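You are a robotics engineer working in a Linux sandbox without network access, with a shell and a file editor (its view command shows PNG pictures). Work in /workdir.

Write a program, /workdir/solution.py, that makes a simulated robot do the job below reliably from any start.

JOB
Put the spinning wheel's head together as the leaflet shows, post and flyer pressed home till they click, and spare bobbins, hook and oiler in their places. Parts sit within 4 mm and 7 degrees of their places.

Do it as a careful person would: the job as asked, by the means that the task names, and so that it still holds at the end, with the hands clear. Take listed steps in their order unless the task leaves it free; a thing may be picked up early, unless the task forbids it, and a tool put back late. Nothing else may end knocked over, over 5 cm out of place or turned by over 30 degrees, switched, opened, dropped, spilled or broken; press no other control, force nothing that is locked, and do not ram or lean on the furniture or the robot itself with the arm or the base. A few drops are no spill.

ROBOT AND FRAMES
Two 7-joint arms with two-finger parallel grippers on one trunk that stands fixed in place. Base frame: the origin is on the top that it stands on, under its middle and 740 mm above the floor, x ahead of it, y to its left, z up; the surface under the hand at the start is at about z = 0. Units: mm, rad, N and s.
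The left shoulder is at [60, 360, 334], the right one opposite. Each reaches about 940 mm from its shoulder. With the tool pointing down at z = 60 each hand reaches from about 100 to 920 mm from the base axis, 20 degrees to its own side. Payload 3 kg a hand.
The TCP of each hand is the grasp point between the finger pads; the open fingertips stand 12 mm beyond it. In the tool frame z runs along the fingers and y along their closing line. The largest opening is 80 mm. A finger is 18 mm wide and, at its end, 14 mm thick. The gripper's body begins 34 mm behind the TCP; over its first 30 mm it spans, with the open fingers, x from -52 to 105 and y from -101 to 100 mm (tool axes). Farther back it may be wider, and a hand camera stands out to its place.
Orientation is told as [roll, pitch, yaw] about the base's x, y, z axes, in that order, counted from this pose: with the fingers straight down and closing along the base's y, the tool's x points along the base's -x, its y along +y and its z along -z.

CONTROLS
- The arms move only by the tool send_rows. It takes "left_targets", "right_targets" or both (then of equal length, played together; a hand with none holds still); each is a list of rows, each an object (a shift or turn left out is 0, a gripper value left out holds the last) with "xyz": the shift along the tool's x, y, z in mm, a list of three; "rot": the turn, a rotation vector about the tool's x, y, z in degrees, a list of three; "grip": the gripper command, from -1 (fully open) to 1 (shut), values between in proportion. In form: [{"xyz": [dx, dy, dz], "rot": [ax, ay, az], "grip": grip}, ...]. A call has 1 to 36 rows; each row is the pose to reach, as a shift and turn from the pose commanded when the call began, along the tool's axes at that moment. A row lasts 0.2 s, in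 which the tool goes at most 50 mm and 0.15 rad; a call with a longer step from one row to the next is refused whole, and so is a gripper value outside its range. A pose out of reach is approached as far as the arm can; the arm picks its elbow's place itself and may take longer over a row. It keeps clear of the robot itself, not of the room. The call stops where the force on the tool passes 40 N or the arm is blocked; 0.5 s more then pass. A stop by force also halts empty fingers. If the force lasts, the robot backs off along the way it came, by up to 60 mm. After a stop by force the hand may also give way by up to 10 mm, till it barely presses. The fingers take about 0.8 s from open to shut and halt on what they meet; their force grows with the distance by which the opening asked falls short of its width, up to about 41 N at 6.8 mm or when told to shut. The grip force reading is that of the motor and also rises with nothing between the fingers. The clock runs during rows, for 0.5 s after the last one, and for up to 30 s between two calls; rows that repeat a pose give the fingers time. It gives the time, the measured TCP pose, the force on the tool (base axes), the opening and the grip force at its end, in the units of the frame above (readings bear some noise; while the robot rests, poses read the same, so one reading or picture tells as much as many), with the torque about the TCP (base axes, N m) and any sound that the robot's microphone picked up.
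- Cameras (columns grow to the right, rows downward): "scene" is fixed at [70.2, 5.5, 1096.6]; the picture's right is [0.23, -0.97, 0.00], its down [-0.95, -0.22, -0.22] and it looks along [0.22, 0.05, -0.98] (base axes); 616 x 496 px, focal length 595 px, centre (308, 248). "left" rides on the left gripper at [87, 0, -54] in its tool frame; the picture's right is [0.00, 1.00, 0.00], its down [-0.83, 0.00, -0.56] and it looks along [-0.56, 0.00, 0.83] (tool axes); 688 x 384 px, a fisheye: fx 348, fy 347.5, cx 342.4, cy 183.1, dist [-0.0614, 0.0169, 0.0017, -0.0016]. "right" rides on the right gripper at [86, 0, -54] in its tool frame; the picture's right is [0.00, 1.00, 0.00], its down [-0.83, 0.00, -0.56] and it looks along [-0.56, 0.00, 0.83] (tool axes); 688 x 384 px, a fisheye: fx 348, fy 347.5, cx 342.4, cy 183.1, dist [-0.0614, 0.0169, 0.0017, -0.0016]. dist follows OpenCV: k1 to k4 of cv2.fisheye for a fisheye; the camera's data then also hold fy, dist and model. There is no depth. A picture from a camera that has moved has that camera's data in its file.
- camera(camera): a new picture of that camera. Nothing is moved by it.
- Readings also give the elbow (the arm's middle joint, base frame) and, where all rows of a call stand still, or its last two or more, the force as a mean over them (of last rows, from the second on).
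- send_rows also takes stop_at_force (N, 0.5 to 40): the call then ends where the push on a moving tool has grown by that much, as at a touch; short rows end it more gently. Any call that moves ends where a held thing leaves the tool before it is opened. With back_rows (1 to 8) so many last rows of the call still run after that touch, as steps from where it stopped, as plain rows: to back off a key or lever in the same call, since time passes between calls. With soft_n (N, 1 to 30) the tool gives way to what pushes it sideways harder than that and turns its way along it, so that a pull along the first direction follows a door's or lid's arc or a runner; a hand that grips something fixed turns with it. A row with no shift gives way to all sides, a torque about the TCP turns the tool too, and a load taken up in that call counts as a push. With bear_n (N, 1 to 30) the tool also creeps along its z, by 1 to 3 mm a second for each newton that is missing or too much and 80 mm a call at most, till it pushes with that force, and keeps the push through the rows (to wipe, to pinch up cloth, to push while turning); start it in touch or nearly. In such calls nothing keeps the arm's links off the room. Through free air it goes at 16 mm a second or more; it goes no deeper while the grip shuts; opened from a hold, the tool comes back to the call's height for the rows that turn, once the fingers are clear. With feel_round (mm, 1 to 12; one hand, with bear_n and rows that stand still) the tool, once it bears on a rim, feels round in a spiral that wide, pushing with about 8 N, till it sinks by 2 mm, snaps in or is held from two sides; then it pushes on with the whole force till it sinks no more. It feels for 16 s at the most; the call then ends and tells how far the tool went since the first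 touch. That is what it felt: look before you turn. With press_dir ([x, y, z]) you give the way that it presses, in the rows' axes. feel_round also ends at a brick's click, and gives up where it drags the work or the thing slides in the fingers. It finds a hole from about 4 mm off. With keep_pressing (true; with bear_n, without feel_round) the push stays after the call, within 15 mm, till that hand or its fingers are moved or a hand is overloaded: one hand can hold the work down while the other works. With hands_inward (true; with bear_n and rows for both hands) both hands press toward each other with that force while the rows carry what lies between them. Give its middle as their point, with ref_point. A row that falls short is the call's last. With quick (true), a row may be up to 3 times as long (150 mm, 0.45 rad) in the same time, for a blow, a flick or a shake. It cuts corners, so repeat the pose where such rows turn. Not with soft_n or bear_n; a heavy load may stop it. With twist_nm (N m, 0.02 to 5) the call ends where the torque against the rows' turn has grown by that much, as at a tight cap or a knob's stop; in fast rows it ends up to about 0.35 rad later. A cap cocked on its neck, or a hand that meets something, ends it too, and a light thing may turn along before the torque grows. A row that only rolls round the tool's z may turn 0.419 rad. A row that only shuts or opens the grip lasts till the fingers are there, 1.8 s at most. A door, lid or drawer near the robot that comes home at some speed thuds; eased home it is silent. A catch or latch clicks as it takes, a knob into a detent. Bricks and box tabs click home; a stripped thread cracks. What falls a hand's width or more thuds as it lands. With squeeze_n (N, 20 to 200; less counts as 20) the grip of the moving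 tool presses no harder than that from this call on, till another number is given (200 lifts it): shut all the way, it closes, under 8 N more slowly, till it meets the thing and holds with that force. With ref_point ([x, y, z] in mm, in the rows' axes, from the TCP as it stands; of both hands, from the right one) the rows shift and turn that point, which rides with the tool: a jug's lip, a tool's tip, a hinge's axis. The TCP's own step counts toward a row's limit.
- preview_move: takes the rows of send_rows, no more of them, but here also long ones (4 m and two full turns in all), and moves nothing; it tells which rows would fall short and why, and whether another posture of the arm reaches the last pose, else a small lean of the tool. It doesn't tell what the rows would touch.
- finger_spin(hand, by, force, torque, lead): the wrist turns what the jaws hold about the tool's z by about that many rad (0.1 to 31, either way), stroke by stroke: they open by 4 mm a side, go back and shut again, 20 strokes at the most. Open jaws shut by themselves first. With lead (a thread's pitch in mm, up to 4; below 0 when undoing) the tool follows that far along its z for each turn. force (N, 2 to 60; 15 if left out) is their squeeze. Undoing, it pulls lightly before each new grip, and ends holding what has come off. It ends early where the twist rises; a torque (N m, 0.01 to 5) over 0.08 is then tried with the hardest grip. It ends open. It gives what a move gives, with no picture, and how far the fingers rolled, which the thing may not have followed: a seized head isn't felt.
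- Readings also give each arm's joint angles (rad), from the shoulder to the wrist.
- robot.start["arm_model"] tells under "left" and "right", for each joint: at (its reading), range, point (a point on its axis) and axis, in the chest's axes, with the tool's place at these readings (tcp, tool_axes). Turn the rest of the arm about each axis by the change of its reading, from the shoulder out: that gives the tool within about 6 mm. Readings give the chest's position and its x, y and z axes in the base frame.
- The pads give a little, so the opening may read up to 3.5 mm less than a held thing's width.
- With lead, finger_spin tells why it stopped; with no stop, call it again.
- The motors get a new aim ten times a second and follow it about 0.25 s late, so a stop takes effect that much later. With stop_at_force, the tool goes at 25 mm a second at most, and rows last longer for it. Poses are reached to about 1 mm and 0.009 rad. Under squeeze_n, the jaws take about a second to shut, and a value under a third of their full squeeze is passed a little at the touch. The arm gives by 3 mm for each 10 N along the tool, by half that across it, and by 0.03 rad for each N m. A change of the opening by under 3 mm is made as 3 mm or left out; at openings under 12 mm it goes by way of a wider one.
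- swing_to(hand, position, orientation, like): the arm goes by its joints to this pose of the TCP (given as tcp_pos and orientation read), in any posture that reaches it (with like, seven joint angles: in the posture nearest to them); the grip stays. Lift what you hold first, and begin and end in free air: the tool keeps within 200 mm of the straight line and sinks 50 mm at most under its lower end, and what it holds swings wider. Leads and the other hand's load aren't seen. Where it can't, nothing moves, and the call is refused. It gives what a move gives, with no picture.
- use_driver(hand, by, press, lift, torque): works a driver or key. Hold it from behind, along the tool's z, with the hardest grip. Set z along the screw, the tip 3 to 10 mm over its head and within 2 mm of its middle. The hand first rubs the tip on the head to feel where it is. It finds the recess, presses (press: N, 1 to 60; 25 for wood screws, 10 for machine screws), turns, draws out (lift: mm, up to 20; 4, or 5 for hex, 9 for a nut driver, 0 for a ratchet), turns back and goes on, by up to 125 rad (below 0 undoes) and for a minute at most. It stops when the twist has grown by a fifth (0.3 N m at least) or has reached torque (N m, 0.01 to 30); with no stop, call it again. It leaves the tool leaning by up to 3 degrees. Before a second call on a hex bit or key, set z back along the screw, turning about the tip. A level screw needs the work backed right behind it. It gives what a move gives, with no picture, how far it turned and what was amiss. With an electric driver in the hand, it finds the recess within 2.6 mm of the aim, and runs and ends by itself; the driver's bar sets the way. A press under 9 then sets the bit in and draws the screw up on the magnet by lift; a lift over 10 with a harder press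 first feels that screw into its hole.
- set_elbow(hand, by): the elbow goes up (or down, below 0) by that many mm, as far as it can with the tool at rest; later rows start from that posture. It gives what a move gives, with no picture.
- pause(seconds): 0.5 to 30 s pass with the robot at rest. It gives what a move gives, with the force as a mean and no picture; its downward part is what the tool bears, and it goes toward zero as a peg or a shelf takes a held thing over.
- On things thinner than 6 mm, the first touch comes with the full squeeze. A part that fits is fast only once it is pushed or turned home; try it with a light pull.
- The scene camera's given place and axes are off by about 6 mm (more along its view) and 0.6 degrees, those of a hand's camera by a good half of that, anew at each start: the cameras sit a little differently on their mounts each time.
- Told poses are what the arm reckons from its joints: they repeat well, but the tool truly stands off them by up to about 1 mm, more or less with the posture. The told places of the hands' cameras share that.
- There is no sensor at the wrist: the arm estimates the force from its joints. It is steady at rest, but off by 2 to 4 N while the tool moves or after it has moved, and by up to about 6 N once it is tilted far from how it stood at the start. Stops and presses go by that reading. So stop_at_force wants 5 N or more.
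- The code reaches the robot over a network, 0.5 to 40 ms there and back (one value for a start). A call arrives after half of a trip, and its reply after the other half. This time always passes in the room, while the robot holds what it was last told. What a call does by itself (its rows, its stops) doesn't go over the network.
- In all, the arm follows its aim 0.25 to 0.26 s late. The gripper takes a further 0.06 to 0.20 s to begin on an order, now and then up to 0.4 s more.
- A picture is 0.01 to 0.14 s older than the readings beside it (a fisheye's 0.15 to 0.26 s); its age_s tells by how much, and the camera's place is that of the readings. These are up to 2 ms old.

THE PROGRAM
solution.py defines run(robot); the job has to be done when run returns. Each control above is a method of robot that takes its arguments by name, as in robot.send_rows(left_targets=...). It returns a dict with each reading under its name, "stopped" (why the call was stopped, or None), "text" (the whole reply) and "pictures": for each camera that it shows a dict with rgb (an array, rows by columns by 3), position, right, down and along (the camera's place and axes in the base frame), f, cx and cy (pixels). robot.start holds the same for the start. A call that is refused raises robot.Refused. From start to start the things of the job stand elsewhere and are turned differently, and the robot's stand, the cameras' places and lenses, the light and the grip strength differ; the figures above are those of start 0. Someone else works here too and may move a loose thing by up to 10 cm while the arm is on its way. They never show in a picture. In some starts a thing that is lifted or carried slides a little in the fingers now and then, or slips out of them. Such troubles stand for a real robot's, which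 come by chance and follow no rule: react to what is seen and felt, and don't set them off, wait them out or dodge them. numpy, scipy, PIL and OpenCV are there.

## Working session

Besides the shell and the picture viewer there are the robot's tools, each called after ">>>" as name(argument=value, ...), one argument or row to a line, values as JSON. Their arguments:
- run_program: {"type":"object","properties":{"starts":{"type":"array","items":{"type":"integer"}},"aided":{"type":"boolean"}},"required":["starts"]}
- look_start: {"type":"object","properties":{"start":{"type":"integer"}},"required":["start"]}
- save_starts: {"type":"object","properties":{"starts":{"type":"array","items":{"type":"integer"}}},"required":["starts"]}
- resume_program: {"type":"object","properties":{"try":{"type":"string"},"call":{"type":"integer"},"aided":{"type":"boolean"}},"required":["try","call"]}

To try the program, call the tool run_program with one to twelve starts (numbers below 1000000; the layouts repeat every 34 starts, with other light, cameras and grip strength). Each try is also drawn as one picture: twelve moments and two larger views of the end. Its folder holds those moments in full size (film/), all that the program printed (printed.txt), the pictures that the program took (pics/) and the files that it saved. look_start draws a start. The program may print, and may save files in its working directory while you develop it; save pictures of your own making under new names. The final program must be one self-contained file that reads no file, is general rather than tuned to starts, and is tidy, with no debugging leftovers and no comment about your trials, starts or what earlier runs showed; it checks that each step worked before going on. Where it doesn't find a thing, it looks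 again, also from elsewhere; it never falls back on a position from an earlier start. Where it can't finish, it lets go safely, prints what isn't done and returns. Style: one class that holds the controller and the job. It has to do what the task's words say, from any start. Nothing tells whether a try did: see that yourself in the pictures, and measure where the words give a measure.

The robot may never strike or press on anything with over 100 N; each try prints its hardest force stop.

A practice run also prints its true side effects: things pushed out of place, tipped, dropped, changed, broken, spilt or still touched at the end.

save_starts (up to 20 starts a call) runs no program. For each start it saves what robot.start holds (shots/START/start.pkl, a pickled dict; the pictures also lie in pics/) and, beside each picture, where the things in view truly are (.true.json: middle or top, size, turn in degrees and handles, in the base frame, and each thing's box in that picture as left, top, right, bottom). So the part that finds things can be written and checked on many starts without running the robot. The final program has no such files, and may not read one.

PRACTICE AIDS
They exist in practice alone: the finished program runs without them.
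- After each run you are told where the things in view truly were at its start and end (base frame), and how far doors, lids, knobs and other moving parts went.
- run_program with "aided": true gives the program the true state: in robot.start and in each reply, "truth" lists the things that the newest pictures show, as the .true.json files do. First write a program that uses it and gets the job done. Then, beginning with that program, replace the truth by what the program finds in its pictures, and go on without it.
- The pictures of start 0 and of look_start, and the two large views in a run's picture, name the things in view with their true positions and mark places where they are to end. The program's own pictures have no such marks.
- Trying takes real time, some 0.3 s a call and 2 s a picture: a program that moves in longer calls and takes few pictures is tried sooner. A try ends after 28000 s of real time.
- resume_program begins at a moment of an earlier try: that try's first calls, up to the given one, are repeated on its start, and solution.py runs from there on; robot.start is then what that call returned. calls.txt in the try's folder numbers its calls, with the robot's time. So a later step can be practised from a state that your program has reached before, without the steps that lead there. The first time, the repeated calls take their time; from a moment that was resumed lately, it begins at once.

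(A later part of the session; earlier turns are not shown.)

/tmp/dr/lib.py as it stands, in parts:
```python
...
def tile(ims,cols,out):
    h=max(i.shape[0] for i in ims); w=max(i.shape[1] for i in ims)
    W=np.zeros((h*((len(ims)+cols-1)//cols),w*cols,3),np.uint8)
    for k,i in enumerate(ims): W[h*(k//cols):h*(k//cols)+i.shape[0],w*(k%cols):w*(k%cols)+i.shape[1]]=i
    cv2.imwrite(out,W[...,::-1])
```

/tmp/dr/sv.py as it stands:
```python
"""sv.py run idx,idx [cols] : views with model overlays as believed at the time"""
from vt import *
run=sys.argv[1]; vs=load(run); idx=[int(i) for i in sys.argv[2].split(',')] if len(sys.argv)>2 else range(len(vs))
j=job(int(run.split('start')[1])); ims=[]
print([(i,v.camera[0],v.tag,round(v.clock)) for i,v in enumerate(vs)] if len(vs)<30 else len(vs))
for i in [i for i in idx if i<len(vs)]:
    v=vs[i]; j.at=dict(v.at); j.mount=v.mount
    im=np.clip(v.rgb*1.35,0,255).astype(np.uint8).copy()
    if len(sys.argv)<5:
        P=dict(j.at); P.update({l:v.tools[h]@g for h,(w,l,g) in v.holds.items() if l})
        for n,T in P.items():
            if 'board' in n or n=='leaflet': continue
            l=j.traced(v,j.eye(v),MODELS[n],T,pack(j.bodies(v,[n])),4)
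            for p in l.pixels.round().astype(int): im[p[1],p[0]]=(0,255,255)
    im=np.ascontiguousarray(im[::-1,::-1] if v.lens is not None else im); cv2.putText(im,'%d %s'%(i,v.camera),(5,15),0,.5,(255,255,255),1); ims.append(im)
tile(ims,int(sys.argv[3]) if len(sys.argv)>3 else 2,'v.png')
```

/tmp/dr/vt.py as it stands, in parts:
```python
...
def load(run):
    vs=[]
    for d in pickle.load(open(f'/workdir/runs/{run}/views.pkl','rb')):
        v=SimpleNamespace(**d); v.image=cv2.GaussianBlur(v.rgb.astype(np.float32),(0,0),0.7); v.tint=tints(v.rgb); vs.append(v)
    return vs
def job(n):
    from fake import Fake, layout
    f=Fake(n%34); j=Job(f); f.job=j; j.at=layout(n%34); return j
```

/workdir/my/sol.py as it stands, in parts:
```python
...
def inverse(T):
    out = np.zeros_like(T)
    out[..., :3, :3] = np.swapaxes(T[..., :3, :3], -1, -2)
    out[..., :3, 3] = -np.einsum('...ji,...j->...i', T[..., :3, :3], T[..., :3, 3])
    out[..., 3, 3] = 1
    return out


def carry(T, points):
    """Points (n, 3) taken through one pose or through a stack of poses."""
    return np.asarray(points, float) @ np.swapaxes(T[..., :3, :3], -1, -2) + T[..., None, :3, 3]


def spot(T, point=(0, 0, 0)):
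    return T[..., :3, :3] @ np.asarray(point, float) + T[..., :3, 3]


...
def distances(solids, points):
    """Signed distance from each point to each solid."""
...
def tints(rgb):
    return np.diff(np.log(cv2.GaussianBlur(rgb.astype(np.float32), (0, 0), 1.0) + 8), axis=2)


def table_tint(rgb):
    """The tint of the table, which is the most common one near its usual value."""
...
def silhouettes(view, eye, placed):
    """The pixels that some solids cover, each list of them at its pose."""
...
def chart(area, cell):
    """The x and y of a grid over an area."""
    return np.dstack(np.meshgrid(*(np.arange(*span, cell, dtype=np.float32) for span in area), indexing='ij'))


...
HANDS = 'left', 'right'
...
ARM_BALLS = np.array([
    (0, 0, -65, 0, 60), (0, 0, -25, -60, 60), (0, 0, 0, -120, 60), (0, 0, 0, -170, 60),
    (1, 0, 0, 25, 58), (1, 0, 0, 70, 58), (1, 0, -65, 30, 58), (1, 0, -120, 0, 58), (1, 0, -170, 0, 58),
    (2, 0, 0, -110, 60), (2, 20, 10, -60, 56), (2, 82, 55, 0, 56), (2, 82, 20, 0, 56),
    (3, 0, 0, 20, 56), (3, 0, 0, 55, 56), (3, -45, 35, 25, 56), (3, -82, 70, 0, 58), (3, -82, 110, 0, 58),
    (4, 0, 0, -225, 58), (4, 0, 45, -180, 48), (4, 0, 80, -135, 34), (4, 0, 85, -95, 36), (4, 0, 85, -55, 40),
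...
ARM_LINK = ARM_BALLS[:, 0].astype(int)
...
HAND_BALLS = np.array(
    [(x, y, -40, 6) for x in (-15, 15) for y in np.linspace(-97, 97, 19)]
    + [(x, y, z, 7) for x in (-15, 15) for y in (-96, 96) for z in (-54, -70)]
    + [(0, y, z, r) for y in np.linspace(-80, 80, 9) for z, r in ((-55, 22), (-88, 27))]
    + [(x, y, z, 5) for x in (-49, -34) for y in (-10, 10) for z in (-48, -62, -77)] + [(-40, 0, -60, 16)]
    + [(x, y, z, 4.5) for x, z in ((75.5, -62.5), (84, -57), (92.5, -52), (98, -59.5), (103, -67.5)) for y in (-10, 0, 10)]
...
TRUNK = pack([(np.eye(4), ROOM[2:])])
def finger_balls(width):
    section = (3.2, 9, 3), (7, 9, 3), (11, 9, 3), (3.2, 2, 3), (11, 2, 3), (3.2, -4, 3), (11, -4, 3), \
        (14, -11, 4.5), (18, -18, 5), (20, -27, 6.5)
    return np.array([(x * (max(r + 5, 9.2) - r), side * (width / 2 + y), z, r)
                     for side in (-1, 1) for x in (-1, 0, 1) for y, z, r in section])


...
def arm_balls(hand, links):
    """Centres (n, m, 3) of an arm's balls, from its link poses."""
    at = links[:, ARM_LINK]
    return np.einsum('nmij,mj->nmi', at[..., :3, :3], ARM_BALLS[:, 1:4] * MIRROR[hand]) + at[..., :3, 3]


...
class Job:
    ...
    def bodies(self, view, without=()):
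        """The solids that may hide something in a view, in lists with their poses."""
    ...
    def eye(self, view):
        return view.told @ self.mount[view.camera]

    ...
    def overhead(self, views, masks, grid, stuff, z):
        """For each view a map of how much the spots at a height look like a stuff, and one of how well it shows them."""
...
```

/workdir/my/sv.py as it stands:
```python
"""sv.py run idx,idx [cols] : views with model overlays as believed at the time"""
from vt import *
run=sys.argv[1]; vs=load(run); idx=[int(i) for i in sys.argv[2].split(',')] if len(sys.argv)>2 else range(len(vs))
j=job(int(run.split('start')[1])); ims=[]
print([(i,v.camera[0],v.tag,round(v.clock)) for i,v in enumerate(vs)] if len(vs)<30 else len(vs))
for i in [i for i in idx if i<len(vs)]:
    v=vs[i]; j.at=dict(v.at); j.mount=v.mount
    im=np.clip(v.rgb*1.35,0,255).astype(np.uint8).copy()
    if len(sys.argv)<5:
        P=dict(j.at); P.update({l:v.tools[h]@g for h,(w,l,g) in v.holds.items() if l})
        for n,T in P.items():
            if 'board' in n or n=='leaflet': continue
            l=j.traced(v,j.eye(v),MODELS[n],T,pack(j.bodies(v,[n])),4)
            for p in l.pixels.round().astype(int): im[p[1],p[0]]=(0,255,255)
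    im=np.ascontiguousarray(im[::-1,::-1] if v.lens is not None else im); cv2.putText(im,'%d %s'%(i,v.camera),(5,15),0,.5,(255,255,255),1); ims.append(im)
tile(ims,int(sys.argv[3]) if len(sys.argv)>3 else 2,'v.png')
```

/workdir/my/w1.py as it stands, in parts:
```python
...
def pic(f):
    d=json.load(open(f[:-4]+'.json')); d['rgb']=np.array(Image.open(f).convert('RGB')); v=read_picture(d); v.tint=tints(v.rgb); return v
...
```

View /workdir/my/v.png

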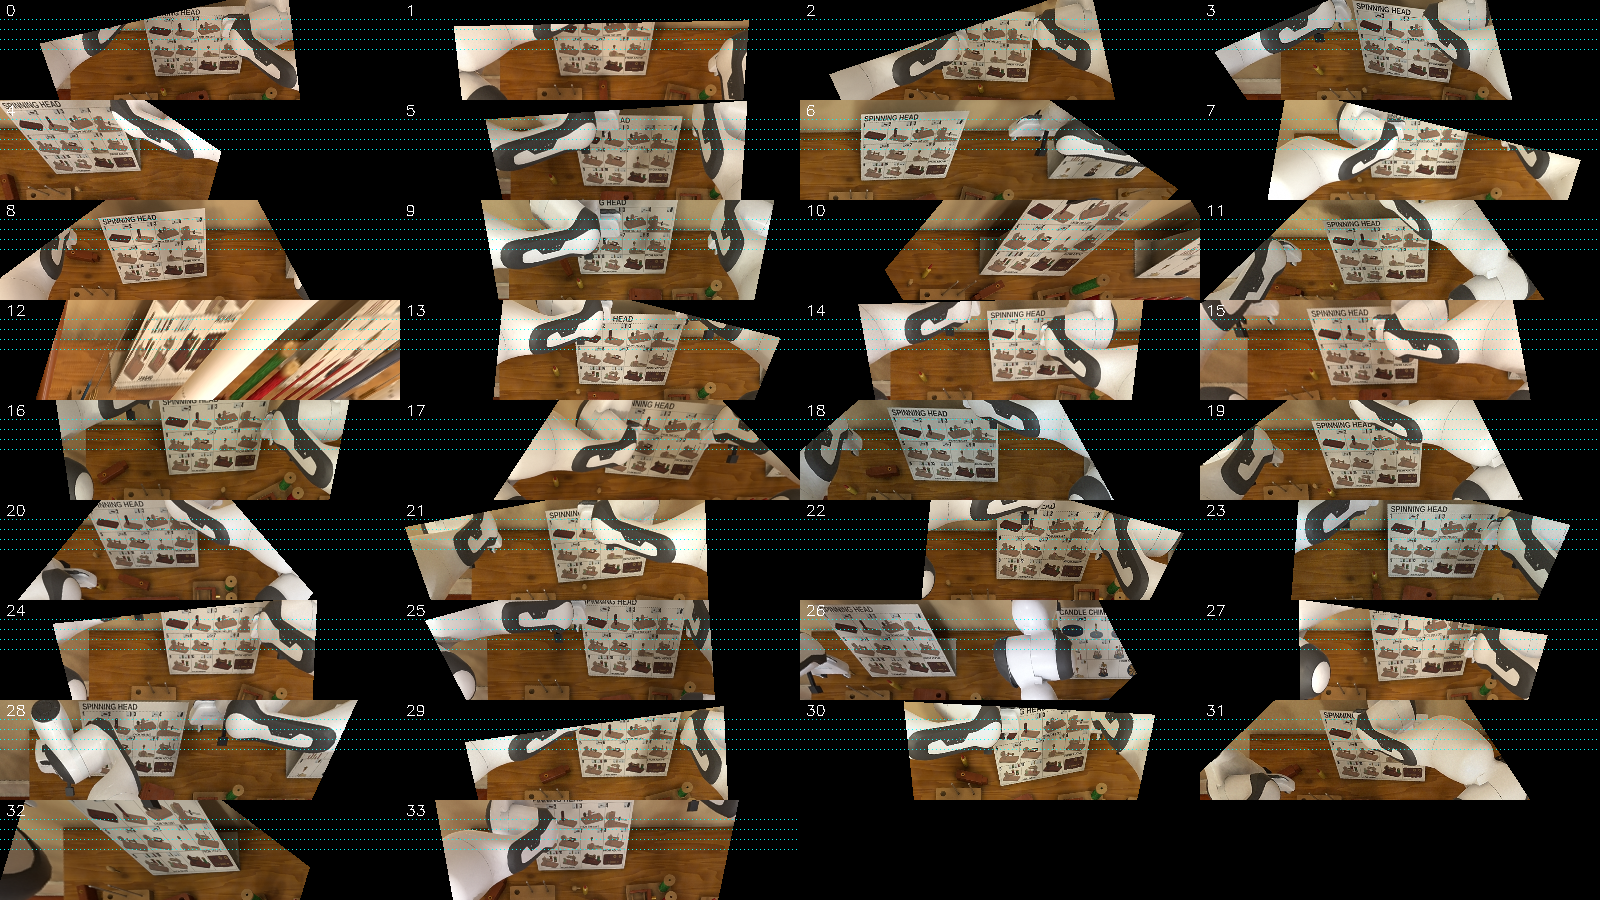

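```bash
cd /workdir/my; export OMP_NUM_THREADS=1 OPENBLAS_NUM_THREADS=1; cat d1.py | head -30; ls -d ../runs/*/views.pkl | wc -l; cat > w2.py <<'E'
from vt import *
import glob
ims=[]; seen=set()
for f in sorted(glob.glob('../runs/*/views.pkl'))[::-1]:
    run=f.split('/')[2]; n=int(run.split('start')[1])
    if int(run[:3])<14: continue
    ds=pickle.load(open(f,'rb'))[:8]
    if len(ds)<8 or 'links' not in ds[0]: continue
    vs=[]
    for d in ds:
        v=SimpleNamespace(**d); v.image=v.rgb; v.tint=tints(v.rgb); vs.append(v)
    j=job(n); j.at={}
    for v in vs: j.table_tint.setdefault(v.camera,table_tint(v.rgb))
    grid=chart(((500,900),(-1000,1200)),5)
    masks=[silhouettes(v,j.eye(v),j.bodies(v)) for v in vs]
    like,w=j.overhead(vs,masks,grid,'table',0)
    bare=np.max(like*(w>0.05),0)>0.5; known=w.max(0)>0.05
    far=np.array([grid[np.flatnonzero(c)[-1],0,0] if c.any() else 0 for c in ndimage.binary_opening(bare,np.ones((5,3))).T])
    print(run,n%34,np.percentile(far[far>0],(50,70,85,95,100)),flush=True)
    im=np.dstack([bare*255,known*80,known*80]).astype(np.uint8)[::-1,::-1].copy(); cv2.putText(im,'%d %d'%(n,n%34),(5,15),0,.5,(255,255,255),1); ims.append(im)
tile(ims[:48],4,'v.png')
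E
timeout 550 python3 w2.py | sort -k2 -n
```

```text
from vt import *
from devjob import world_of
import glob
def err(T,S,n): 
    a=angle(T[:3,2],S[:3,2]) if abs(S[2,2])<.9 or n in('oiler','knob') else angle(T[:3,0],S[:3,0])
    return '%.0f/%.0f'%(np.linalg.norm(spot(T)-spot(S)),a)
ims=[]
for s in map(int,sys.argv[1].split(',')):
    run=sorted(glob.glob(f'/workdir/runs/*_start{s}'))[0]; leaf=[]
    vs=load(run.split('/')[-1]); j=job(s); W=world_of([t for v in pickle.load(open(run+'/truth.pkl','rb')) for t in v],leaf); j.at={}
    for v in vs: j.table_tint.setdefault(v.camera,table_tint(v.rgb))
    print(s,end=' '); t=time.time()
    for n in ('base','bobbin board','spindle board','post','oiler','knob'):
        j.dbg_found=[]; ok=j.find(n,vs)
        f=sorted(j.dbg_found,key=lambda a:-a[1].rating)
        if len(sys.argv)>2: print('\n  %-14s'%n,['%.2f=%.2f,%.2f,%d %s'%(i.rating,a,i.support,i.count,err(i.pose,W[n],n)) for a,i in f[:4]],end='')
        else: print(n[:4],'|'.join('%.2f %s'%(i.rating,err(i.pose,W[n],n) if n in W else '?') for a,i in f[:2]),end='  ')
        if n=='spindle board':
            j.calibrate(['base','bobbin board','spindle board','red bobbin','green bobbin'],vs); j.map_table(vs); print('[',spot(j.at['base'])[:2]-spot(W['base'])[:2],j.dbg_spread[30:42].reshape(2,6)[:,:3].ravel().round(1),']',end=' ')
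    print(' %.0fs'%(time.time()-t))
    im=cv2.resize(np.dstack([j.dbg_map[1],j.dbg_map[0],j.dbg_map[2]]).astype(np.uint8)*120,None,fx=3,fy=3,interpolation=0)
    for c,placed in (((255,255,255),[(np.eye(4),j.keep_out)]),((255,255,0),[(T,MODELS[n].solids) for n,T in j.at.items()]),((0,255,255),[(np.eye(4),leaf[1:2])])):
        for T,ss in placed:
            for so in ss:
                p=carry(T@so.pose,np.array([(a,b,c_) for a in(-1,1) for b in(-1,1) for c_ in(-1,1)])*so.half)
                cv2.polylines(im,[cv2.convexHull(np.c_[(p[:,1]+1005)*.3,(p[:,0]+5)*.3].astype(np.int32))],True,c)
    ims.append(im[::-1,::-1])
tile(ims,2,'v.png')
50
016_start0 0 [625. 705. 730. 730. 735.]
017_start0 0 [545.  555.  562.5 565.  565. ]
021_start34 0 [685. 715. 735. 735. 740.]
021_start37 3 [720. 755. 760. 760. 760.]
022_start71 3 [690. 715. 740. 740. 740.]
028_start105 3 [715. 735. 740. 740. 740.]
021_start39 5 [727.5 740.  745.  745.  745. ]
022_start73 5 [715. 730. 730. 740. 740.]
027_start109 7 [685. 715. 725. 725. 740.]
022_start77 9 [715. 735. 750. 750. 755.]
021_start44 10 [710.  741.5 745.  745.  745. ]
022_start78 10 [705.  726.5 730.  730.  735. ]
022_start81 13 [685. 690. 690. 690. 690.]
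028_start115 13 [695. 695. 700. 700. 700.]
028_start116 14 [710. 740. 745. 745. 745.]
022_start83 15 [705. 725. 735. 745. 745.]
027_start117 15 [715. 730. 735. 740. 745.]
028_start118 16 [700. 720. 720. 730. 740.]
022_start85 17 [735. 745. 775. 780. 785.]
028_start120 18 [730. 740. 740. 745. 745.]
027_start123 21 [710. 710. 720. 725. 730.]
028_start157 21 [705. 715. 725. 735. 740.]
022_start90 22 [735. 740. 750. 755. 755.]
028_start127 25 [725. 730. 740. 745. 750.]
022_start94 26 [740. 745. 745. 745. 745.]
027_start130 28 [745. 750. 750. 755. 755.]
022_start98 30 [725. 725. 735. 740. 740.]
022_start100 32 [705. 720. 735. 735. 740.]
022_start101 33 [690. 715. 740. 750. 750.]
```

View /workdir/my/v.png

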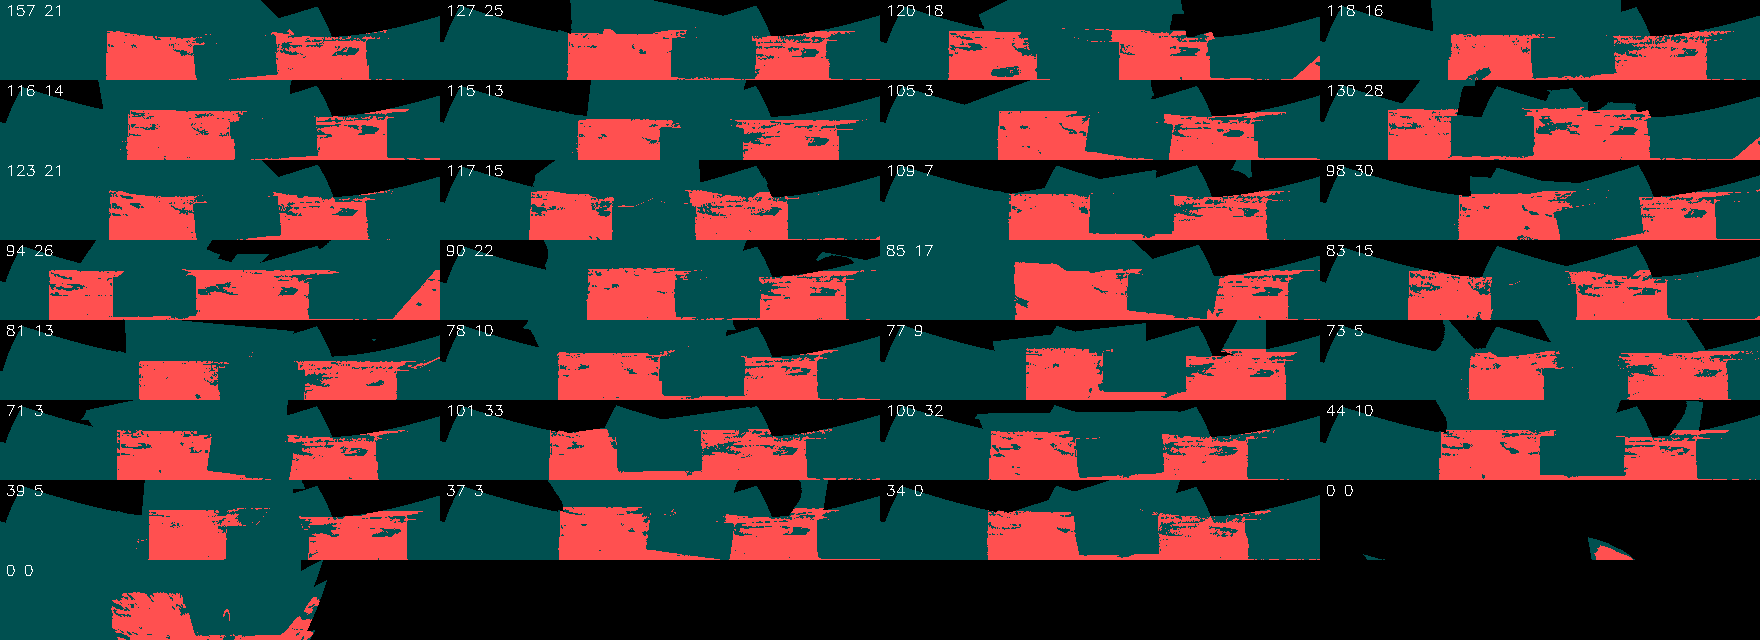

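```bash
cd /workdir/runs; grep -v -E "refit|  fit |in_place|SEE_TO| PUT|took|let go" 028_start157/log.txt | cut -c1-260 | tail -32; tail -12 028_start157/printed.txt | cut -c1-200; echo; grep -n -E "passed its limit|blocked" 028_start1{05,11,14,16,18,20,21,24,27}/log.txt 027*/log.txt | cut -c1-200
```

```text
  316 #105 v23    DRAG base post (268.0 105.2 0.0)
  345 #113 v24   TAKE spindle right hold 17 False (0.0 0.0 75.0) (1.0 0.0 0.0) 8 94
  371 #126 v25    OBSERVE
  383 #129 v27    aim spindle True W grip (-0.7 0.6 -1.1 0.0 -5.8 -0.1) sup 0.63 n 1874 base 0 (0.1 0.5 0.0) sup 0.68 n 300 err(0.4 1.6 -0.0) tilt 84 err(0.1 1.4 -0.1) tilt 0 dyaw 0.7
  395 #133 v29    enter 1 True F (-1.8 -1.8 -0.6)
  401 #137 v30   BACK_SPINDLE
  406 #139 v30   DRAG spindle spindle (183.2 78.6 125.8)
  433 #148 v31   TAKE washer right hold 2 False (9.7 0.0 6.6) (-1.0 0.0 -0.3) 28 5
  450 #153 v31   REFUSED right [-1.241, 1.004, 2.159, 2.798, -0.803, 1.471, -2.986] [-0.925, 0.687, 1.56, 2.856, -1.144, 0.982, -2.868] [-0.019, -0.473, -1.194, 2.049, -0.475, 1.389, -0.82] [314. 310. 308. 311. 313. 316. 322.] [40. 40. 40. 40. 40. 40. 40.]
  451 #155 v31     refused half
  452 #156 v31     refused half
  470 #166 v32    REFUSED right [-0.607, 0.223, 0.946, 2.822, -2.494, -0.084, 1.386] [-0.507, -0.568, 0.799, 2.812, -2.246, -0.516, 1.296] [-0.019, -0.473, -1.194, 2.049, -0.473, 1.389, -0.82] [414. 420. 423. 424. 422. 419. 413.] [34. 38. 40. 40. 40. 40. 40.]
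  472 #169 v32    REFUSED right [-0.48, -0.546, 0.785, 2.798, -2.299, -0.504, 1.356] [-0.105, -0.112, 0.695, 2.532, -1.119, 0.121, -0.404] [-0.019, -0.473, -1.194, 2.049, -0.473, 1.389, -0.82] [414. 392. 374. 361. 354. 351. 350.] [40. 40. 40. 40. 40. 40. 40.]
  475 #171 v32      refused half
  476 #172 v32      refused half
  481 #174 v32    BACK_SPINDLE
  497 #184 v34    aim washer True  grip (1.3 0.5 -0.4 -0.2 0.0 -0.1) sup 0.75 n 296 base 0 (-0.5 -1.4 -0.0) sup 0.55 n 354 err(0.0 -0.3 -0.4) tilt 90 err(-0.1 0.8 0.1) tilt 0 dyaw -0.4
  505 #188 v36    enter 1 True F (-1.6 0.1 -1.4)
  515 #193 v37   TAKE empty bobbin left hold 2 False (0.0 0.0 -8.0) (-1.0 0.0 -0.3) 20.6 0.0
  561 #207 v38    BACK_SPINDLE
  564 #209 v39    aim empty bobbin True  grip (0.4 0.3 1.3 0.1 -0.0 0.6) sup 0.60 n 403 base 0 (1.1 0.5 0.1) sup 0.78 n 26 err(-0.2 -0.5 -0.2) tilt 88 err(-0.1 1.3 -0.0) tilt 0 dyaw -0.5
  586 #212 v40    enter 1 True F (1.1 0.8 0.0)
  596 #216 v41   TAKE flyer left hold 12 False (3.9 0.0 32.3) (-1.0 0.0 0.2) 16 0.0
  647 #225 v42    BACK_SPINDLE
  664 #232 v42        ! stopped in row 3 (right hand): the force on the tool passed its limit at 64 N (the readings are from after the stop); the commanded pose is now the me  F (1.4 0.8 0.3) (-3.2 -3.8 -3.3)
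  666 #233 v42        ! stopped in row 7 (right hand): the force on the tool passed its limit at 40 N (the readings are from after the stop); the commanded pose is now the me  F (1.4 0.6 0.3) (-3.6 -0.8 -3.0)
  668 #236 v44       ! stopped in row 2 (right hand): the force on the tool passed its limit at 45 N (the readings are from after the stop); the commanded pose is now the me  F (1.4 0.7 0.3) (-3.7 -0.4 -2.7)
  668 #236 v44    LOCATE base
  678 #241 v44     REFUSED left [-0.429, -0.59, -0.052, 2.18, -0.583, 1.351, -0.824] [-0.206, -0.845, -0.846, 2.141, -0.558, 1.357, -0.748] [-0.251, -1.243, 1.787, 2.114, 0.497, 1.314, 1.094] [26. 23. 21. 18. 16. 14. 12.] [40. 40. 40. 40. 40. 40. 40.]
  678 #242 v44       refused half
  680 #243 v44       refused half
  680 #244 v44   >>> Setback with the flyer: it found no way there; nothing moved.
    ~~~~~~~~~~~~~^^^^^^
  File "/workdir/my/sol.py", line 2078, in assemble
    if arm.load and (arm.load != name or not any(self.placings(name, [(0, arm, arm.hold)]))):
                                             ~~~^^^^^^^^^^^^^^^^^^^^^^^^^^^^^^^^^^^^^^^^^^^
  File "/workdir/my/sol.py", line 1588, in placings
    way_in = np.array([self.place_of(name) @ short_of(name, mm) for mm in np.linspace(0, PARTS[name].entry + LEAD_IN, 8)])
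                       ~~~~~~~~~~~~~^^^^^^
  File "/workdir/my/sol.py", line 1545, in place_of
    return self.at['base'] @ PLACES[name]
           ~~~~~~~^^^^^^^^
KeyError: 'base'
real 2653 cpu 349 {'swing_to': (115, 603), 'camera': (45, 113), 'send_rows': (84, 368)}

028_start121/log.txt:71:  404 #154 v29        ! stopped in row 3 (left hand): the force on the tool passed its limit at 74 N (the readings are from after the stop); the commanded pose is now the mea  
```

```bash
cd /workdir/runs; grep -v -E "refit|  fit |in_place|SEE_TO| PUT|took|let go" 028_start121/log.txt | cut -c1-200 | tail -75
```

```text
  138 #41 v14  LOCATE knob
  138 #41 v14   find knob 14 0.29  (458.5 406.6 18.0) err(-0.5 -0.4 0.0) tilt 0 0.20 0.19 0.18 19s
  164 #44 v15   find knob 1 0.54  (459.6 406.8 18.0) err(0.6 -0.2 0.0) tilt 0 0.47 0.24 0.21 1s
  164 #44 v15  LOCATE oiler
  164 #44 v15   find oiler 14 0.41  (424.5 326.6 0.0) err(-0.5 -1.4 0.0) tilt 0 0.14 0.12 17s
  189 #48 v16   find oiler 1 0.56  (426.1 329.2 0.0) err(1.1 1.2 0.0) tilt 0 0.49 1s
  189 #48 v16   TAKE post left hold 15 False (0.0 0.0 85.0) (-1.0 0.0 -0.0) 40 0.0
  209 #59 v17    REFUSED left [-1.874, -0.319, 0.515, 2.737, 2.676, -0.543, -3.135] [-1.115, -0.276, 0.541, 2.717, 1.576, 0.319, -2.236] [-0.017, -0.482, -1.19, 2.053, -0.482, 1.395, -0.808] [502. 502
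  219 #64 v17    OBSERVE
  228 #68 v17     REFUSED right [-0.501, -1.049, -0.044, 1.826, 1.232, 1.473, 0.272] [-0.03, -1.36, 0.831, 2.045, 1.085, 1.008, 1.143] [0.431, 0.353, 0.471, 2.602, -0.679, 1.845, -0.012] [294. 293. 29
  230 #70 v17       refused half
  232 #71 v17       refused half
  241 #78 v19    aim post True W grip (-0.1 0.2 0.8 -0.2 -0.3 0.2) sup 0.56 n 807 base 0 (0.2 0.2 0.0) sup 0.86 n 122 err(1.0 0.6 0.9) tilt 0 err(0.0 0.0 0.0) tilt 0 dyaw -0.2
  250 #80 v19       ! stopped in row 5 (left hand): the force on the tool changed by as much as was asked; the commanded pose now lies on the row's line, as far along as th  F (1.7 -1.5 -1.8) (-1.1 -1
  252 #81 v19    enter 1 False F (1.0 -2.1 -2.5)
  252 #83 v21    aim post True W grip (0.0 0.1 -0.1 -0.2 0.1 -0.1) sup 0.59 n 808 base 0 (0.4 -0.3 -0.1) sup 0.77 n 100 err(1.2 0.1 0.7) tilt 0 err(0.3 -0.4 -0.0) tilt 0 dyaw -0.4
  260 #85 v21    enter 1 True F (1.9 -1.7 -1.2)
  262 #86 v21       ! stopped in row 6 (left hand): the force on the tool changed by as much as was asked; the commanded pose now lies on the row's line, as far along as th  F (1.6 -1.3 2.0) (-1.1 -1.
  262 #86 v21    PRESS_HOME left (0.0 0.0 -1.0)
  266 #90 v21        ! None snap F (1.2 -5.6 22.7) (-1.3 -1.6 -2.2)
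  270 #94 v22   TAKE spindle left hold 11 False (0.0 0.0 45.0) (1.0 0.0 0.3) 8 64
  297 #103 v22   REFUSED left [1.349, 0.679, -2.084, 2.407, 0.389, 1.642, -1.581] [1.497, 1.507, -2.802, 2.366, 0.871, 1.9, -1.312] [-0.024, -0.475, -1.187, 2.054, -0.478, 1.386, -0.817] [426. 395. 36
  323 #116 v23    OBSERVE
  330 #121 v25    aim spindle True W grip (-0.3 0.2 -0.3 0.0 -3.4 0.2) sup 0.64 n 1583 base 0 (-1.4 -1.1 -0.2) sup 0.53 n 319 err(0.7 -0.7 -0.2) tilt 88 err(-1.3 -0.8 -0.1) tilt 0 dyaw -0.1
  343 #125 v27    enter 1 True F (1.2 -0.5 -1.0)
  350 #129 v28   BACK_SPINDLE
  372 #139 v28   TAKE washer right hold 5 False (18.5 0.0 0.0) (-1.0 -0.0 -0.0) 5 35
  400 #152 v29    BACK_SPINDLE
  404 #154 v29        ! stopped in row 3 (left hand): the force on the tool passed its limit at 74 N (the readings are from after the stop); the commanded pose is now the mea  F (-0.2 -1.3 0.1) (2.4 -
  405 #157 v31    aim washer True  grip (2.4 0.2 1.0 -0.0 0.7 -0.3) sup 0.82 n 387 base 0 (0.7 -0.9 -0.8) sup 0.76 n 717 err(0.3 -0.9 -0.1) tilt 90 err(1.4 -1.7 -0.6) tilt 0 dyaw -0.1
  414 #161 v33    enter 1 True F (1.3 -0.5 2.1)
  422 #166 v34   TAKE empty bobbin right hold 17 False (25.0 0.0 39.0) (-1.0 -0.0 -0.0) 7.2 0.0
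  444 #176 v35    BACK_SPINDLE
  449 #181 v37    aim empty bobbin True  grip (0.6 0.3 -0.1 0.2 0.3 -0.5) sup 0.83 n 859 base 0 (0.0 -0.3 -0.5) sup 0.61 n 317 err(-0.8 -0.5 -0.4) tilt 90 err(-0.0 -0.7 -0.7) tilt 0 dyaw -0.2
  462 #185 v39    enter 1 True F (-1.4 -0.3 -0.2)
  472 #190 v40   TAKE flyer right hold 12 False (3.9 0.0 32.3) (-1.0 0.0 0.2) 16 0.0
  490 #201 v41    BACK_SPINDLE
  498 #207 v43    aim flyer True  grip (-1.4 0.3 0.2 -0.1 -0.3 0.1) sup 0.64 n 230 base 0 (0.1 1.7 -0.1) sup 0.60 n 195 err(-0.5 0.1 0.7) tilt 89 err(-0.1 0.3 -0.2) tilt 0 dyaw -0.2
  507 #211 v45    enter 1 True F (0.0 0.4 -0.2)
  509 #212 v45    PRESS_HOME right (-0.0 1.0 -0.0) left
  514 #217 v45        ! None snap F (1.4 12.8 -0.1) (-0.2 -16.1 0.6)
  522 #223 v46   MAKE_WAY knob
  522 #223 v46    DETOUR outer pin (459.6 406.8 18.0)
  522 #223 v46    TAKE outer pin left hold 27 False (10.9 0.0 53.8) (-0.9 0.0 -0.5) 8 0.0
  572 #235 v47    SET_DOWN left (307.9 138.9 33.9)
  593 #242 v47        ! stopped in row 9 (left hand): the force on the tool changed by as much as was asked; the commanded pose now lies on the row's line, as far along as th  F (-1.1 -1.6 1.0) (0.4 -
  596 #245 v48   TAKE knob left hold 5 False (0.0 0.0 17.0) (-0.7 0.0 -0.7) 22 0.0
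  619 #257 v50    aim knob True  grip (0.4 0.2 -1.0 0.1 -0.0 0.1) sup 0.64 n 347 base 0 (0.4 0.3 0.1) sup 0.69 n 146 err(0.4 0.6 1.1) tilt 0 err(0.4 1.1 0.0) tilt 0 dyaw 0.3
  625 #259 v50    enter 1 True F (0.6 -1.9 0.3)
  627 #260 v50       ! stopped in row 4 (left hand): the force on the tool changed by as much as was asked; the commanded pose now lies on the row's line, as far along as th  F (0.9 -1.7 2.3) (0.1 -0.
  660 #263 v51   TAKE inner pin left hold 3 False (0.0 0.0 48.0) (-0.5 0.0 -0.9) 8 0.0
  676 #270 v52      ! stopped in row 3 (left hand): the held thing left the tool; the commanded pose is now the measured one  F (0.7 -0.5 -1.1) (-0.3 -0.8 2.1)
  676 #270 v52   >>> Setback with the inner pin: the inner pin slipped out of the fingers.
  676 #270 v52   LOCATE inner pin
  681 #272 v53    find inner pin 1 0.14 raised (321.1 453.1 24.2) err(-115.9 -111.9 -40.8) tilt 5 0.14 1s
  688 #274 v54    find inner pin 2 0.16 raised (257.1 509.3 21.3) err(-179.9 -55.7 -43.7) tilt 5 0.15 1s
  695 #276 v55    find inner pin 3 0.14 raised (256.3 538.1 21.1) err(-180.7 -26.9 -43.9) tilt 5 0.13 2s
  704 #278 v56    find inner pin 1 0.18 raised (255.9 538.7 21.2) err(-181.1 -26.3 -43.8) tilt 5  1s
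  711 #281 v57    find inner pin 2 0.23 raised (255.6 538.6 18.9) err(-179.4 -14.4 -46.1) tilt 9  1s
  716 #284 v58    find inner pin 3 0.19 raised (255.6 538.5 18.5) err(-178.4 -17.5 -46.5) tilt 5  1s
  748 #299 v66    find inner pin 14 0.21 raised (126.3 -98.4 24.6) err(-182.7 -236.4 -9.4) tilt 90 0.21 0.20 0.20 3s
  761 #304 v67    find inner pin 1 0.14 raised (126.7 -93.6 24.4) err(-182.3 -231.6 -9.6) tilt 90  1s
  768 #306 v68    find inner pin 2 0.19 raised (126.8 -98.6 20.3) err(-182.2 -236.6 -13.7) tilt 90 0.15 0.13 1s
  776 #308 v69    find inner pin 3 0.19 raised (126.5 -98.4 19.6) err(-182.5 -236.4 -14.4) tilt 90 0.15 0.14 1s
  818 #327 v77    find inner pin 25 0.17 raised (126.5 -99.0 20.2) err(-182.5 -237.0 -13.8) tilt 90 0.17 0.16 0.16 6s
  818 #327 v77   >>> Setback with the inner pin: the inner pin is not to be found.
  818 #327 v77   LAY_ASIDE left
  818 #327 v77   LAY_ASIDE right
  818 #327 v77   LOCATE inner pin
  832 #329 v78    find inner pin 1  1s
  838 #331 v79    find inner pin 2 0.15 raised (257.4 538.0 21.9) err(-176.6 -18.0 -43.1) tilt 5  1s
  844 #333 v80    find inner pin 3 0.14 raised (257.2 538.0 21.6) err(-176.8 -18.0 -43.4) tilt 5 0.13 1s
  851 #335 v81    find inner pin 1 0.25 raised (255.4 539.9 21.8) err(-178.6 -16.1 -43.2) tilt 5  0s
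  858 #338 v82    find inner pin 2 0.23 raised (255.5 540.2 18.8) err(-178.5 -15.8 -46.2) tilt 5  1s
  868 #341 v83    find inner pin 3 0.23 raised (255.2 540.7 18.4) err(-178.8 -15.3 -46.6) tilt 5  1s
```

```bash
cd /workdir/my; export OMP_NUM_THREADS=1 OPENBLAS_NUM_THREADS=1; ls ../runs/028_start121; python3 - <<'E'
from vt import *
vs=load('028_start157'); j=job(157); v=vs[44]; j.at=dict(v.at)
for h in HANDS:
    L=v.links[h]; c=arm_balls(h,L)[0]; print(h,'tool',spot(v.tools[h]).round(),v.tools[h][:3,:3].round(2).T.tolist())
    d=distances(TRUNK,c)-ARM_BALLS[:,4:5]
    for p,r,l,g in zip(c,ARM_BALLS[:,4],ARM_LINK,d):
        if l>1 and h=='right': print(l,p.round(),r,g.min().round(),g.argmin())
    hb=np.vstack([HAND_BALLS,finger_balls(0)]); p=carry(v.tools[h],hb[:,:3]); d=distances(TRUNK,p)-hb[:,3:4]; i=np.unravel_index(d.argmin(),d.shape); print('hand',d.min(),hb[i[0]],p[i[0]],i[1])
print(spot(vs[7].told), vs[7].camera, spot(v.at['spindle']))
E
python3 sv.py 028_start157 43,44,7 2 raw; ls ../runs/028_start157/film
```

```text
calls.txt
film
film.png
log.txt
pics
printed.txt
solution.py
left tool [387.  44. 130.] [[0.97, -0.17, 0.17], [-0.17, -0.99, -0.0], [0.17, -0.03, -0.98]]
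hand 254.8675537109375 [-49.  10. -48.   5.] [329.58  43.94 168.61] 1
right tool [133.  98. 153.] [[-0.8, -0.19, -0.57], [0.14, 0.86, -0.49], [0.58, -0.47, -0.66]]
2 [-129. -313.  400.] 60.0 108.0 3
2 [-175. -283.  403.] 56.0 158.0 3
2 [-236. -215.  368.] 56.0 200.0 2
2 [-223. -211.  401.] 56.0 185.0 2
3 [-209. -205.  438.] 56.0 169.0 2
3 [-197. -201.  470.] 56.0 155.0 2
3 [-216. -148.  438.] 56.0 128.0 2
3 [-229. -101.  410.] 58.0 110.0 2
3 [-204.  -73.  396.] 58.0 77.0 2
4 [-173.  -38.  380.] 58.0 39.0 2
4 [-174.    4.  332.] 48.0 53.0 2
4 [-168.   43.  291.] 34.0 77.0 2
4 [-146.   72.  274.] 36.0 72.0 2
4 [-121.  100.  261.] 40.0 71.0 2
4 [-80. 137. 249.] 54.0 70.0 2
4 [-61. 130. 271.] 54.0 58.0 2
5 [-32. 120. 304.] 52.0 48.0 2
5 [-15. 163. 303.] 52.0 93.0 2
5 [ -8. 211. 312.] 48.0 57.0 4
5 [ 18. 190. 283.] 48.0 67.0 4
6 [ 39. 172. 258.] 47.0 82.0 4
6 [ 54. 160. 242.] 47.0 93.0 4
6 [ 32. 184. 195.] 24.0 92.0 8
6 [ 20. 115. 234.] 24.0 81.0 2
6 [ 96. 199. 240.] 24.0 81.0 4
6 [ 84. 130. 280.] 24.0 134.0 2
hand 62.58003234863281 [  0.  80. -88.  27.] [ 92.58 207.95 172.71] 8
[  67.4 -753.2  556.8] scene [183.05  78.72 126.1 ]
45
00_0s.png
01_27s.png
02_65s.png
03_85s.png
04_155s.png
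05_214s.png
06_262s.png
07_336s.png
08_404s.png
09_475s.png
10_559s.png
11_680s.png
```

View /workdir/my/v.png

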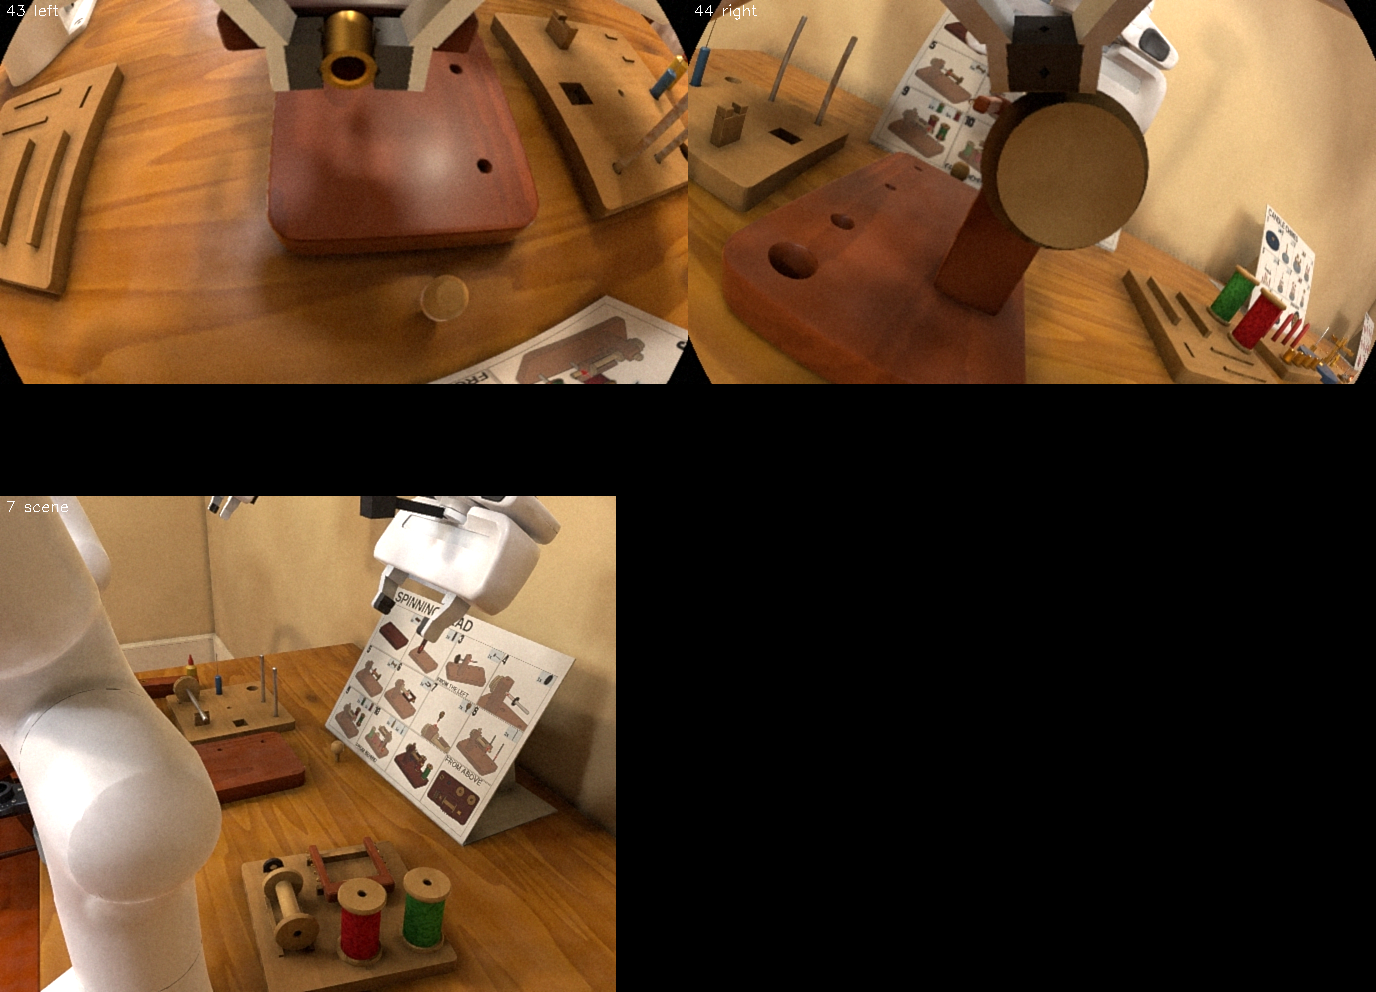

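```bash
cd /workdir; sed -n '148,158p' runs/028_start121/calls.txt; sed -n '228,237p' runs/028_start157/calls.txt; cat > solution.py <<'E'
def run(robot):
    s=robot.start
    print(s['text'])
    for c in ('scene','left','right'): robot.camera(camera=c)
E
```

```text
148 402.7 s swing_to
149 403.9 s send_rows
150 405.4 s send_rows
151 405.5 s camera
152 405.5 s camera
153 411.6 s send_rows
154 413.5 s send_rows
155 413.5 s camera
156 413.6 s camera
157 418.3 s send_rows
158 419.8 s send_rows
228 667.5 s send_rows
229 671.1 s swing_to
230 673.6 s swing_to
231 675.8 s swing_to
232 678.2 s swing_to
233 679.8 s swing_to
```

>>> resume_program(
  try="028_start121",
  call=149,
  aided=true,
)

```text
start 121: the program ran to its end; ended at 395 s after 3 calls; force stops 2, the hardest at 53 N; side effects: sh washer is still touched; sh spindle is still touched; picture: runs/030_start121/film.png
truly, at the start (base frame, mm): spinning head base middle [305.0, 236.0, 15.0], turned -88.0 degrees; whorl spindle middle [292.0, 545.0, 47.0], turned -9.0 degrees; leather washer middle [180.0, 31.0, 25.0], turned 172.0 degrees; empty bobbin middle [168.0, -66.0, 46.0], turned 172.0 degrees; tension knob middle [459.0, 407.0, 20.0], turned 88.0 degrees; blue threading hook middle [358.0, 625.0, 61.0], turned -87.0 degrees; yellow oiler middle [425.0, 328.0, 40.0], turned -77.0 degrees; steel bobbin pin middle [441.0, 480.0, 65.0], turned -87.0 degrees; red wool bobbin middle [228.0, -132.0, 63.0], turned -98.0 degrees; steel bobbin pin middle [437.0, 555.0, 65.0], turned -87.0 degrees; green wool bobbin middle [302.0, -142.0, 63.0], turned -98.0 degrees; bearing post middle [128.0, 596.0, 18.0], turned 88.0 degrees; wooden flyer middle [267.0, -30.0, 38.0],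 turned 79.0 degrees; spinning head leaflet middle [556.0, 112.0, 133.0], turned -89.0 degrees; spindle parts board middle [360.0, 550.0, 25.0], turned -87.0 degrees; bobbin board middle [235.0, -63.0, 18.0], turned -98.0 degrees
truly, at the end (base frame, mm): spinning head base middle [302.0, 238.0, 15.0], turned -80.0 degrees; whorl spindle middle [235.0, 372.0, 121.0], turned -168.0 degrees; leather washer middle [270.0, 135.0, 125.0], turned -178.0 degrees; empty bobbin middle [168.0, -66.0, 46.0], turned 172.0 degrees; tension knob middle [459.0, 407.0, 20.0], turned 88.0 degrees; yellow oiler middle [425.0, 328.0, 40.0], turned -77.0 degrees; steel bobbin pin middle [440.0, 480.0, 65.0], turned -86.0 degrees; red wool bobbin middle [228.0, -132.0, 63.0], turned -98.0 degrees; steel bobbin pin middle [437.0, 555.0, 65.0], turned -87.0 degrees; green wool bobbin middle [302.0, -142.0, 63.0], turned -98.0 degrees; bearing post middle [251.0, 293.0, 84.0], turned -80.0 degrees; wooden flyer middle [267.0, -29.0, 38.0], turned 79.0 degrees; spindle parts board middle [359.0, 551.0, 25.0], turned -87.0 degrees; bobbin board middle [235.0, -62.0, 18.0], turned -98.0 degrees; spinning head leaflet middle [556.0, 112.0, 133.0], turned -89.0 degrees
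clock: 394.5
left_tcp_pos: [256.4, 369.1, 126.9]
left_orientation: [-1.44, -0.52, -0.194]
left_wrist_force: [2.9, -1.4, 0.5]
left_ft_torque: [-0.06, 0.22, 0.11]
left_gripper_width: 0.0
left_grip_force: 0.2
left_joint angles: [-0.019, 0.407, -0.665, 2.702, 0.812, 1.712, -2.185]
left_elbow: [244.0, 414.0, 599.1]
right_tcp_pos: [282.0, 135.3, 139.2]
right_orientation: [0.004, -0.785, -3.11]
right_wrist_force: [1.1, -0.8, 2.5]
right_ft_torque: [0.16, 0.02, 0.17]
right_gripper_width: 4.7
right_grip_force: 18.7
right_joint angles: [0.476, 0.599, 0.534, 1.892, 0.354, 1.229, -2.379]
right_elbow: [250.7, -214.0, 555.1]
left joints allow a turn about the tool's z of: [1.571, -4.189]
chest position: [-0.0, -0.0, 334.0]
chest axes: [[1.0, 0.0, 0.0], [0.0, 1.0, 0.0], [0.0, 0.0, 1.0]]
stops so far: 2, the hardest at 53 N
stopped in row 3 (left hand): the force on the tool passed its limit at 49 N (the readings are from after the stop); the commanded pose is now the measured one
```

```bash
cd /workdir/my; ls ../runs/028_start121/pics | grep png | sed -n '28,40p'; grep -n -A8 "400 #152" ../runs/028_start121/log.txt | cut -c1-300; python3 - <<'E'
from w1 import *
fs=[f for f in sorted(glob.glob('../runs/028_start121/pics/*.png')) if 125<=int(f.split('/')[-1][:3])<=158]; print(fs)
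ims=[]
for f in fs:
    v=pic(f); T=v.told@inverse(CAMERA_MOUNT); print(f[-14:],spot(T).round(1),T[:3,:3].T.round(2).tolist()); ims.append(v.rgb[::-1,::-1])
tile(ims[-6:],2,'v.png')
E
```

```text
144_left.png
145_right.png
148_left.png
149_right.png
154_left.png
170_right.png
183_right.png
184_left.png
188_right.png
189_left.png
194_right.png
199_right.png
209_right.png
70:  400 #152 v29    BACK_SPINDLE
71-  404 #154 v29        ! stopped in row 3 (left hand): the force on the tool passed its limit at 74 N (the readings are from after the stop); the commanded pose is now the mea  F (-0.2 -1.3 0.1) (2.4 -1.7 0.8)
72-  405 #157 v31    aim washer True  grip (2.4 0.2 1.0 -0.0 0.7 -0.3) sup 0.82 n 387 base 0 (0.7 -0.9 -0.8) sup 0.76 n 717 err(0.3 -0.9 -0.1) tilt 90 err(1.4 -1.7 -0.6) tilt 0 dyaw -0.1
73-  414 #161 v33    refit base True (0.0 -0.0 0.0) sup 0.64 n 3973* (-0.0 -0.1 0.0) sup 0.65 n 3972 err(1.4 -1.7 -0.2) tilt 0 dyaw -0.0
74-  414 #161 v33    enter 1 True F (1.3 -0.5 2.1)
75-  420 #163 v33    let go washer F (0.0 1.7 2.8) w 4.7 rel (0.8 0.9 34.5)
76-  422 #166 v34   refit base True (-1.6 0.3 -0.1) sup 0.55 n 2091* (-2.5 0.1 -0.6) sup 0.65 n 2151 err(-0.1 -1.4 -0.2) tilt 0 dyaw -0.1
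77-  422 #166 v34   fit washer (0.1 0.0 0.1 0.0 -0.0 0.0) sup 0.92 n 134 err(-1.3 -0.2 1.7) tilt 90
78-  422 #166 v34   in_place washer True
['../runs/028_start121/pics/133_left.png', '../runs/028_start121/pics/144_left.png', '../runs/028_start121/pics/145_right.png', '../runs/028_start121/pics/148_left.png', '../runs/028_start121/pics/149_right.png', '../runs/028_start121/pics/154_left.png']
s/133_left.png [291.8 575.9 100.2] [[-0.05, 0.97, -0.26], [1.0, 0.06, -0.0], [0.01, -0.26, -0.97]]
s/144_left.png [259.6 442.  126.5] [[-0.25, 0.96, -0.13], [0.5, 0.01, -0.87], [-0.83, -0.28, -0.48]]
/145_right.png [250.  252.4 257.8] [[-0.71, 0.27, 0.65], [0.68, 0.48, 0.55], [-0.16, 0.83, -0.53]]
s/148_left.png [259.4 405.4 125.9] [[-0.21, 0.97, -0.1], [0.5, 0.02, -0.87], [-0.84, -0.23, -0.49]]
/149_right.png [249.9 252.5 257.8] [[-0.71, 0.27, 0.65], [0.68, 0.48, 0.55], [-0.16, 0.83, -0.53]]
s/154_left.png [304.2 343.8 150.8] [[-0.21, 0.97, -0.1], [0.5, 0.02, -0.87], [-0.84, -0.23, -0.49]]
```

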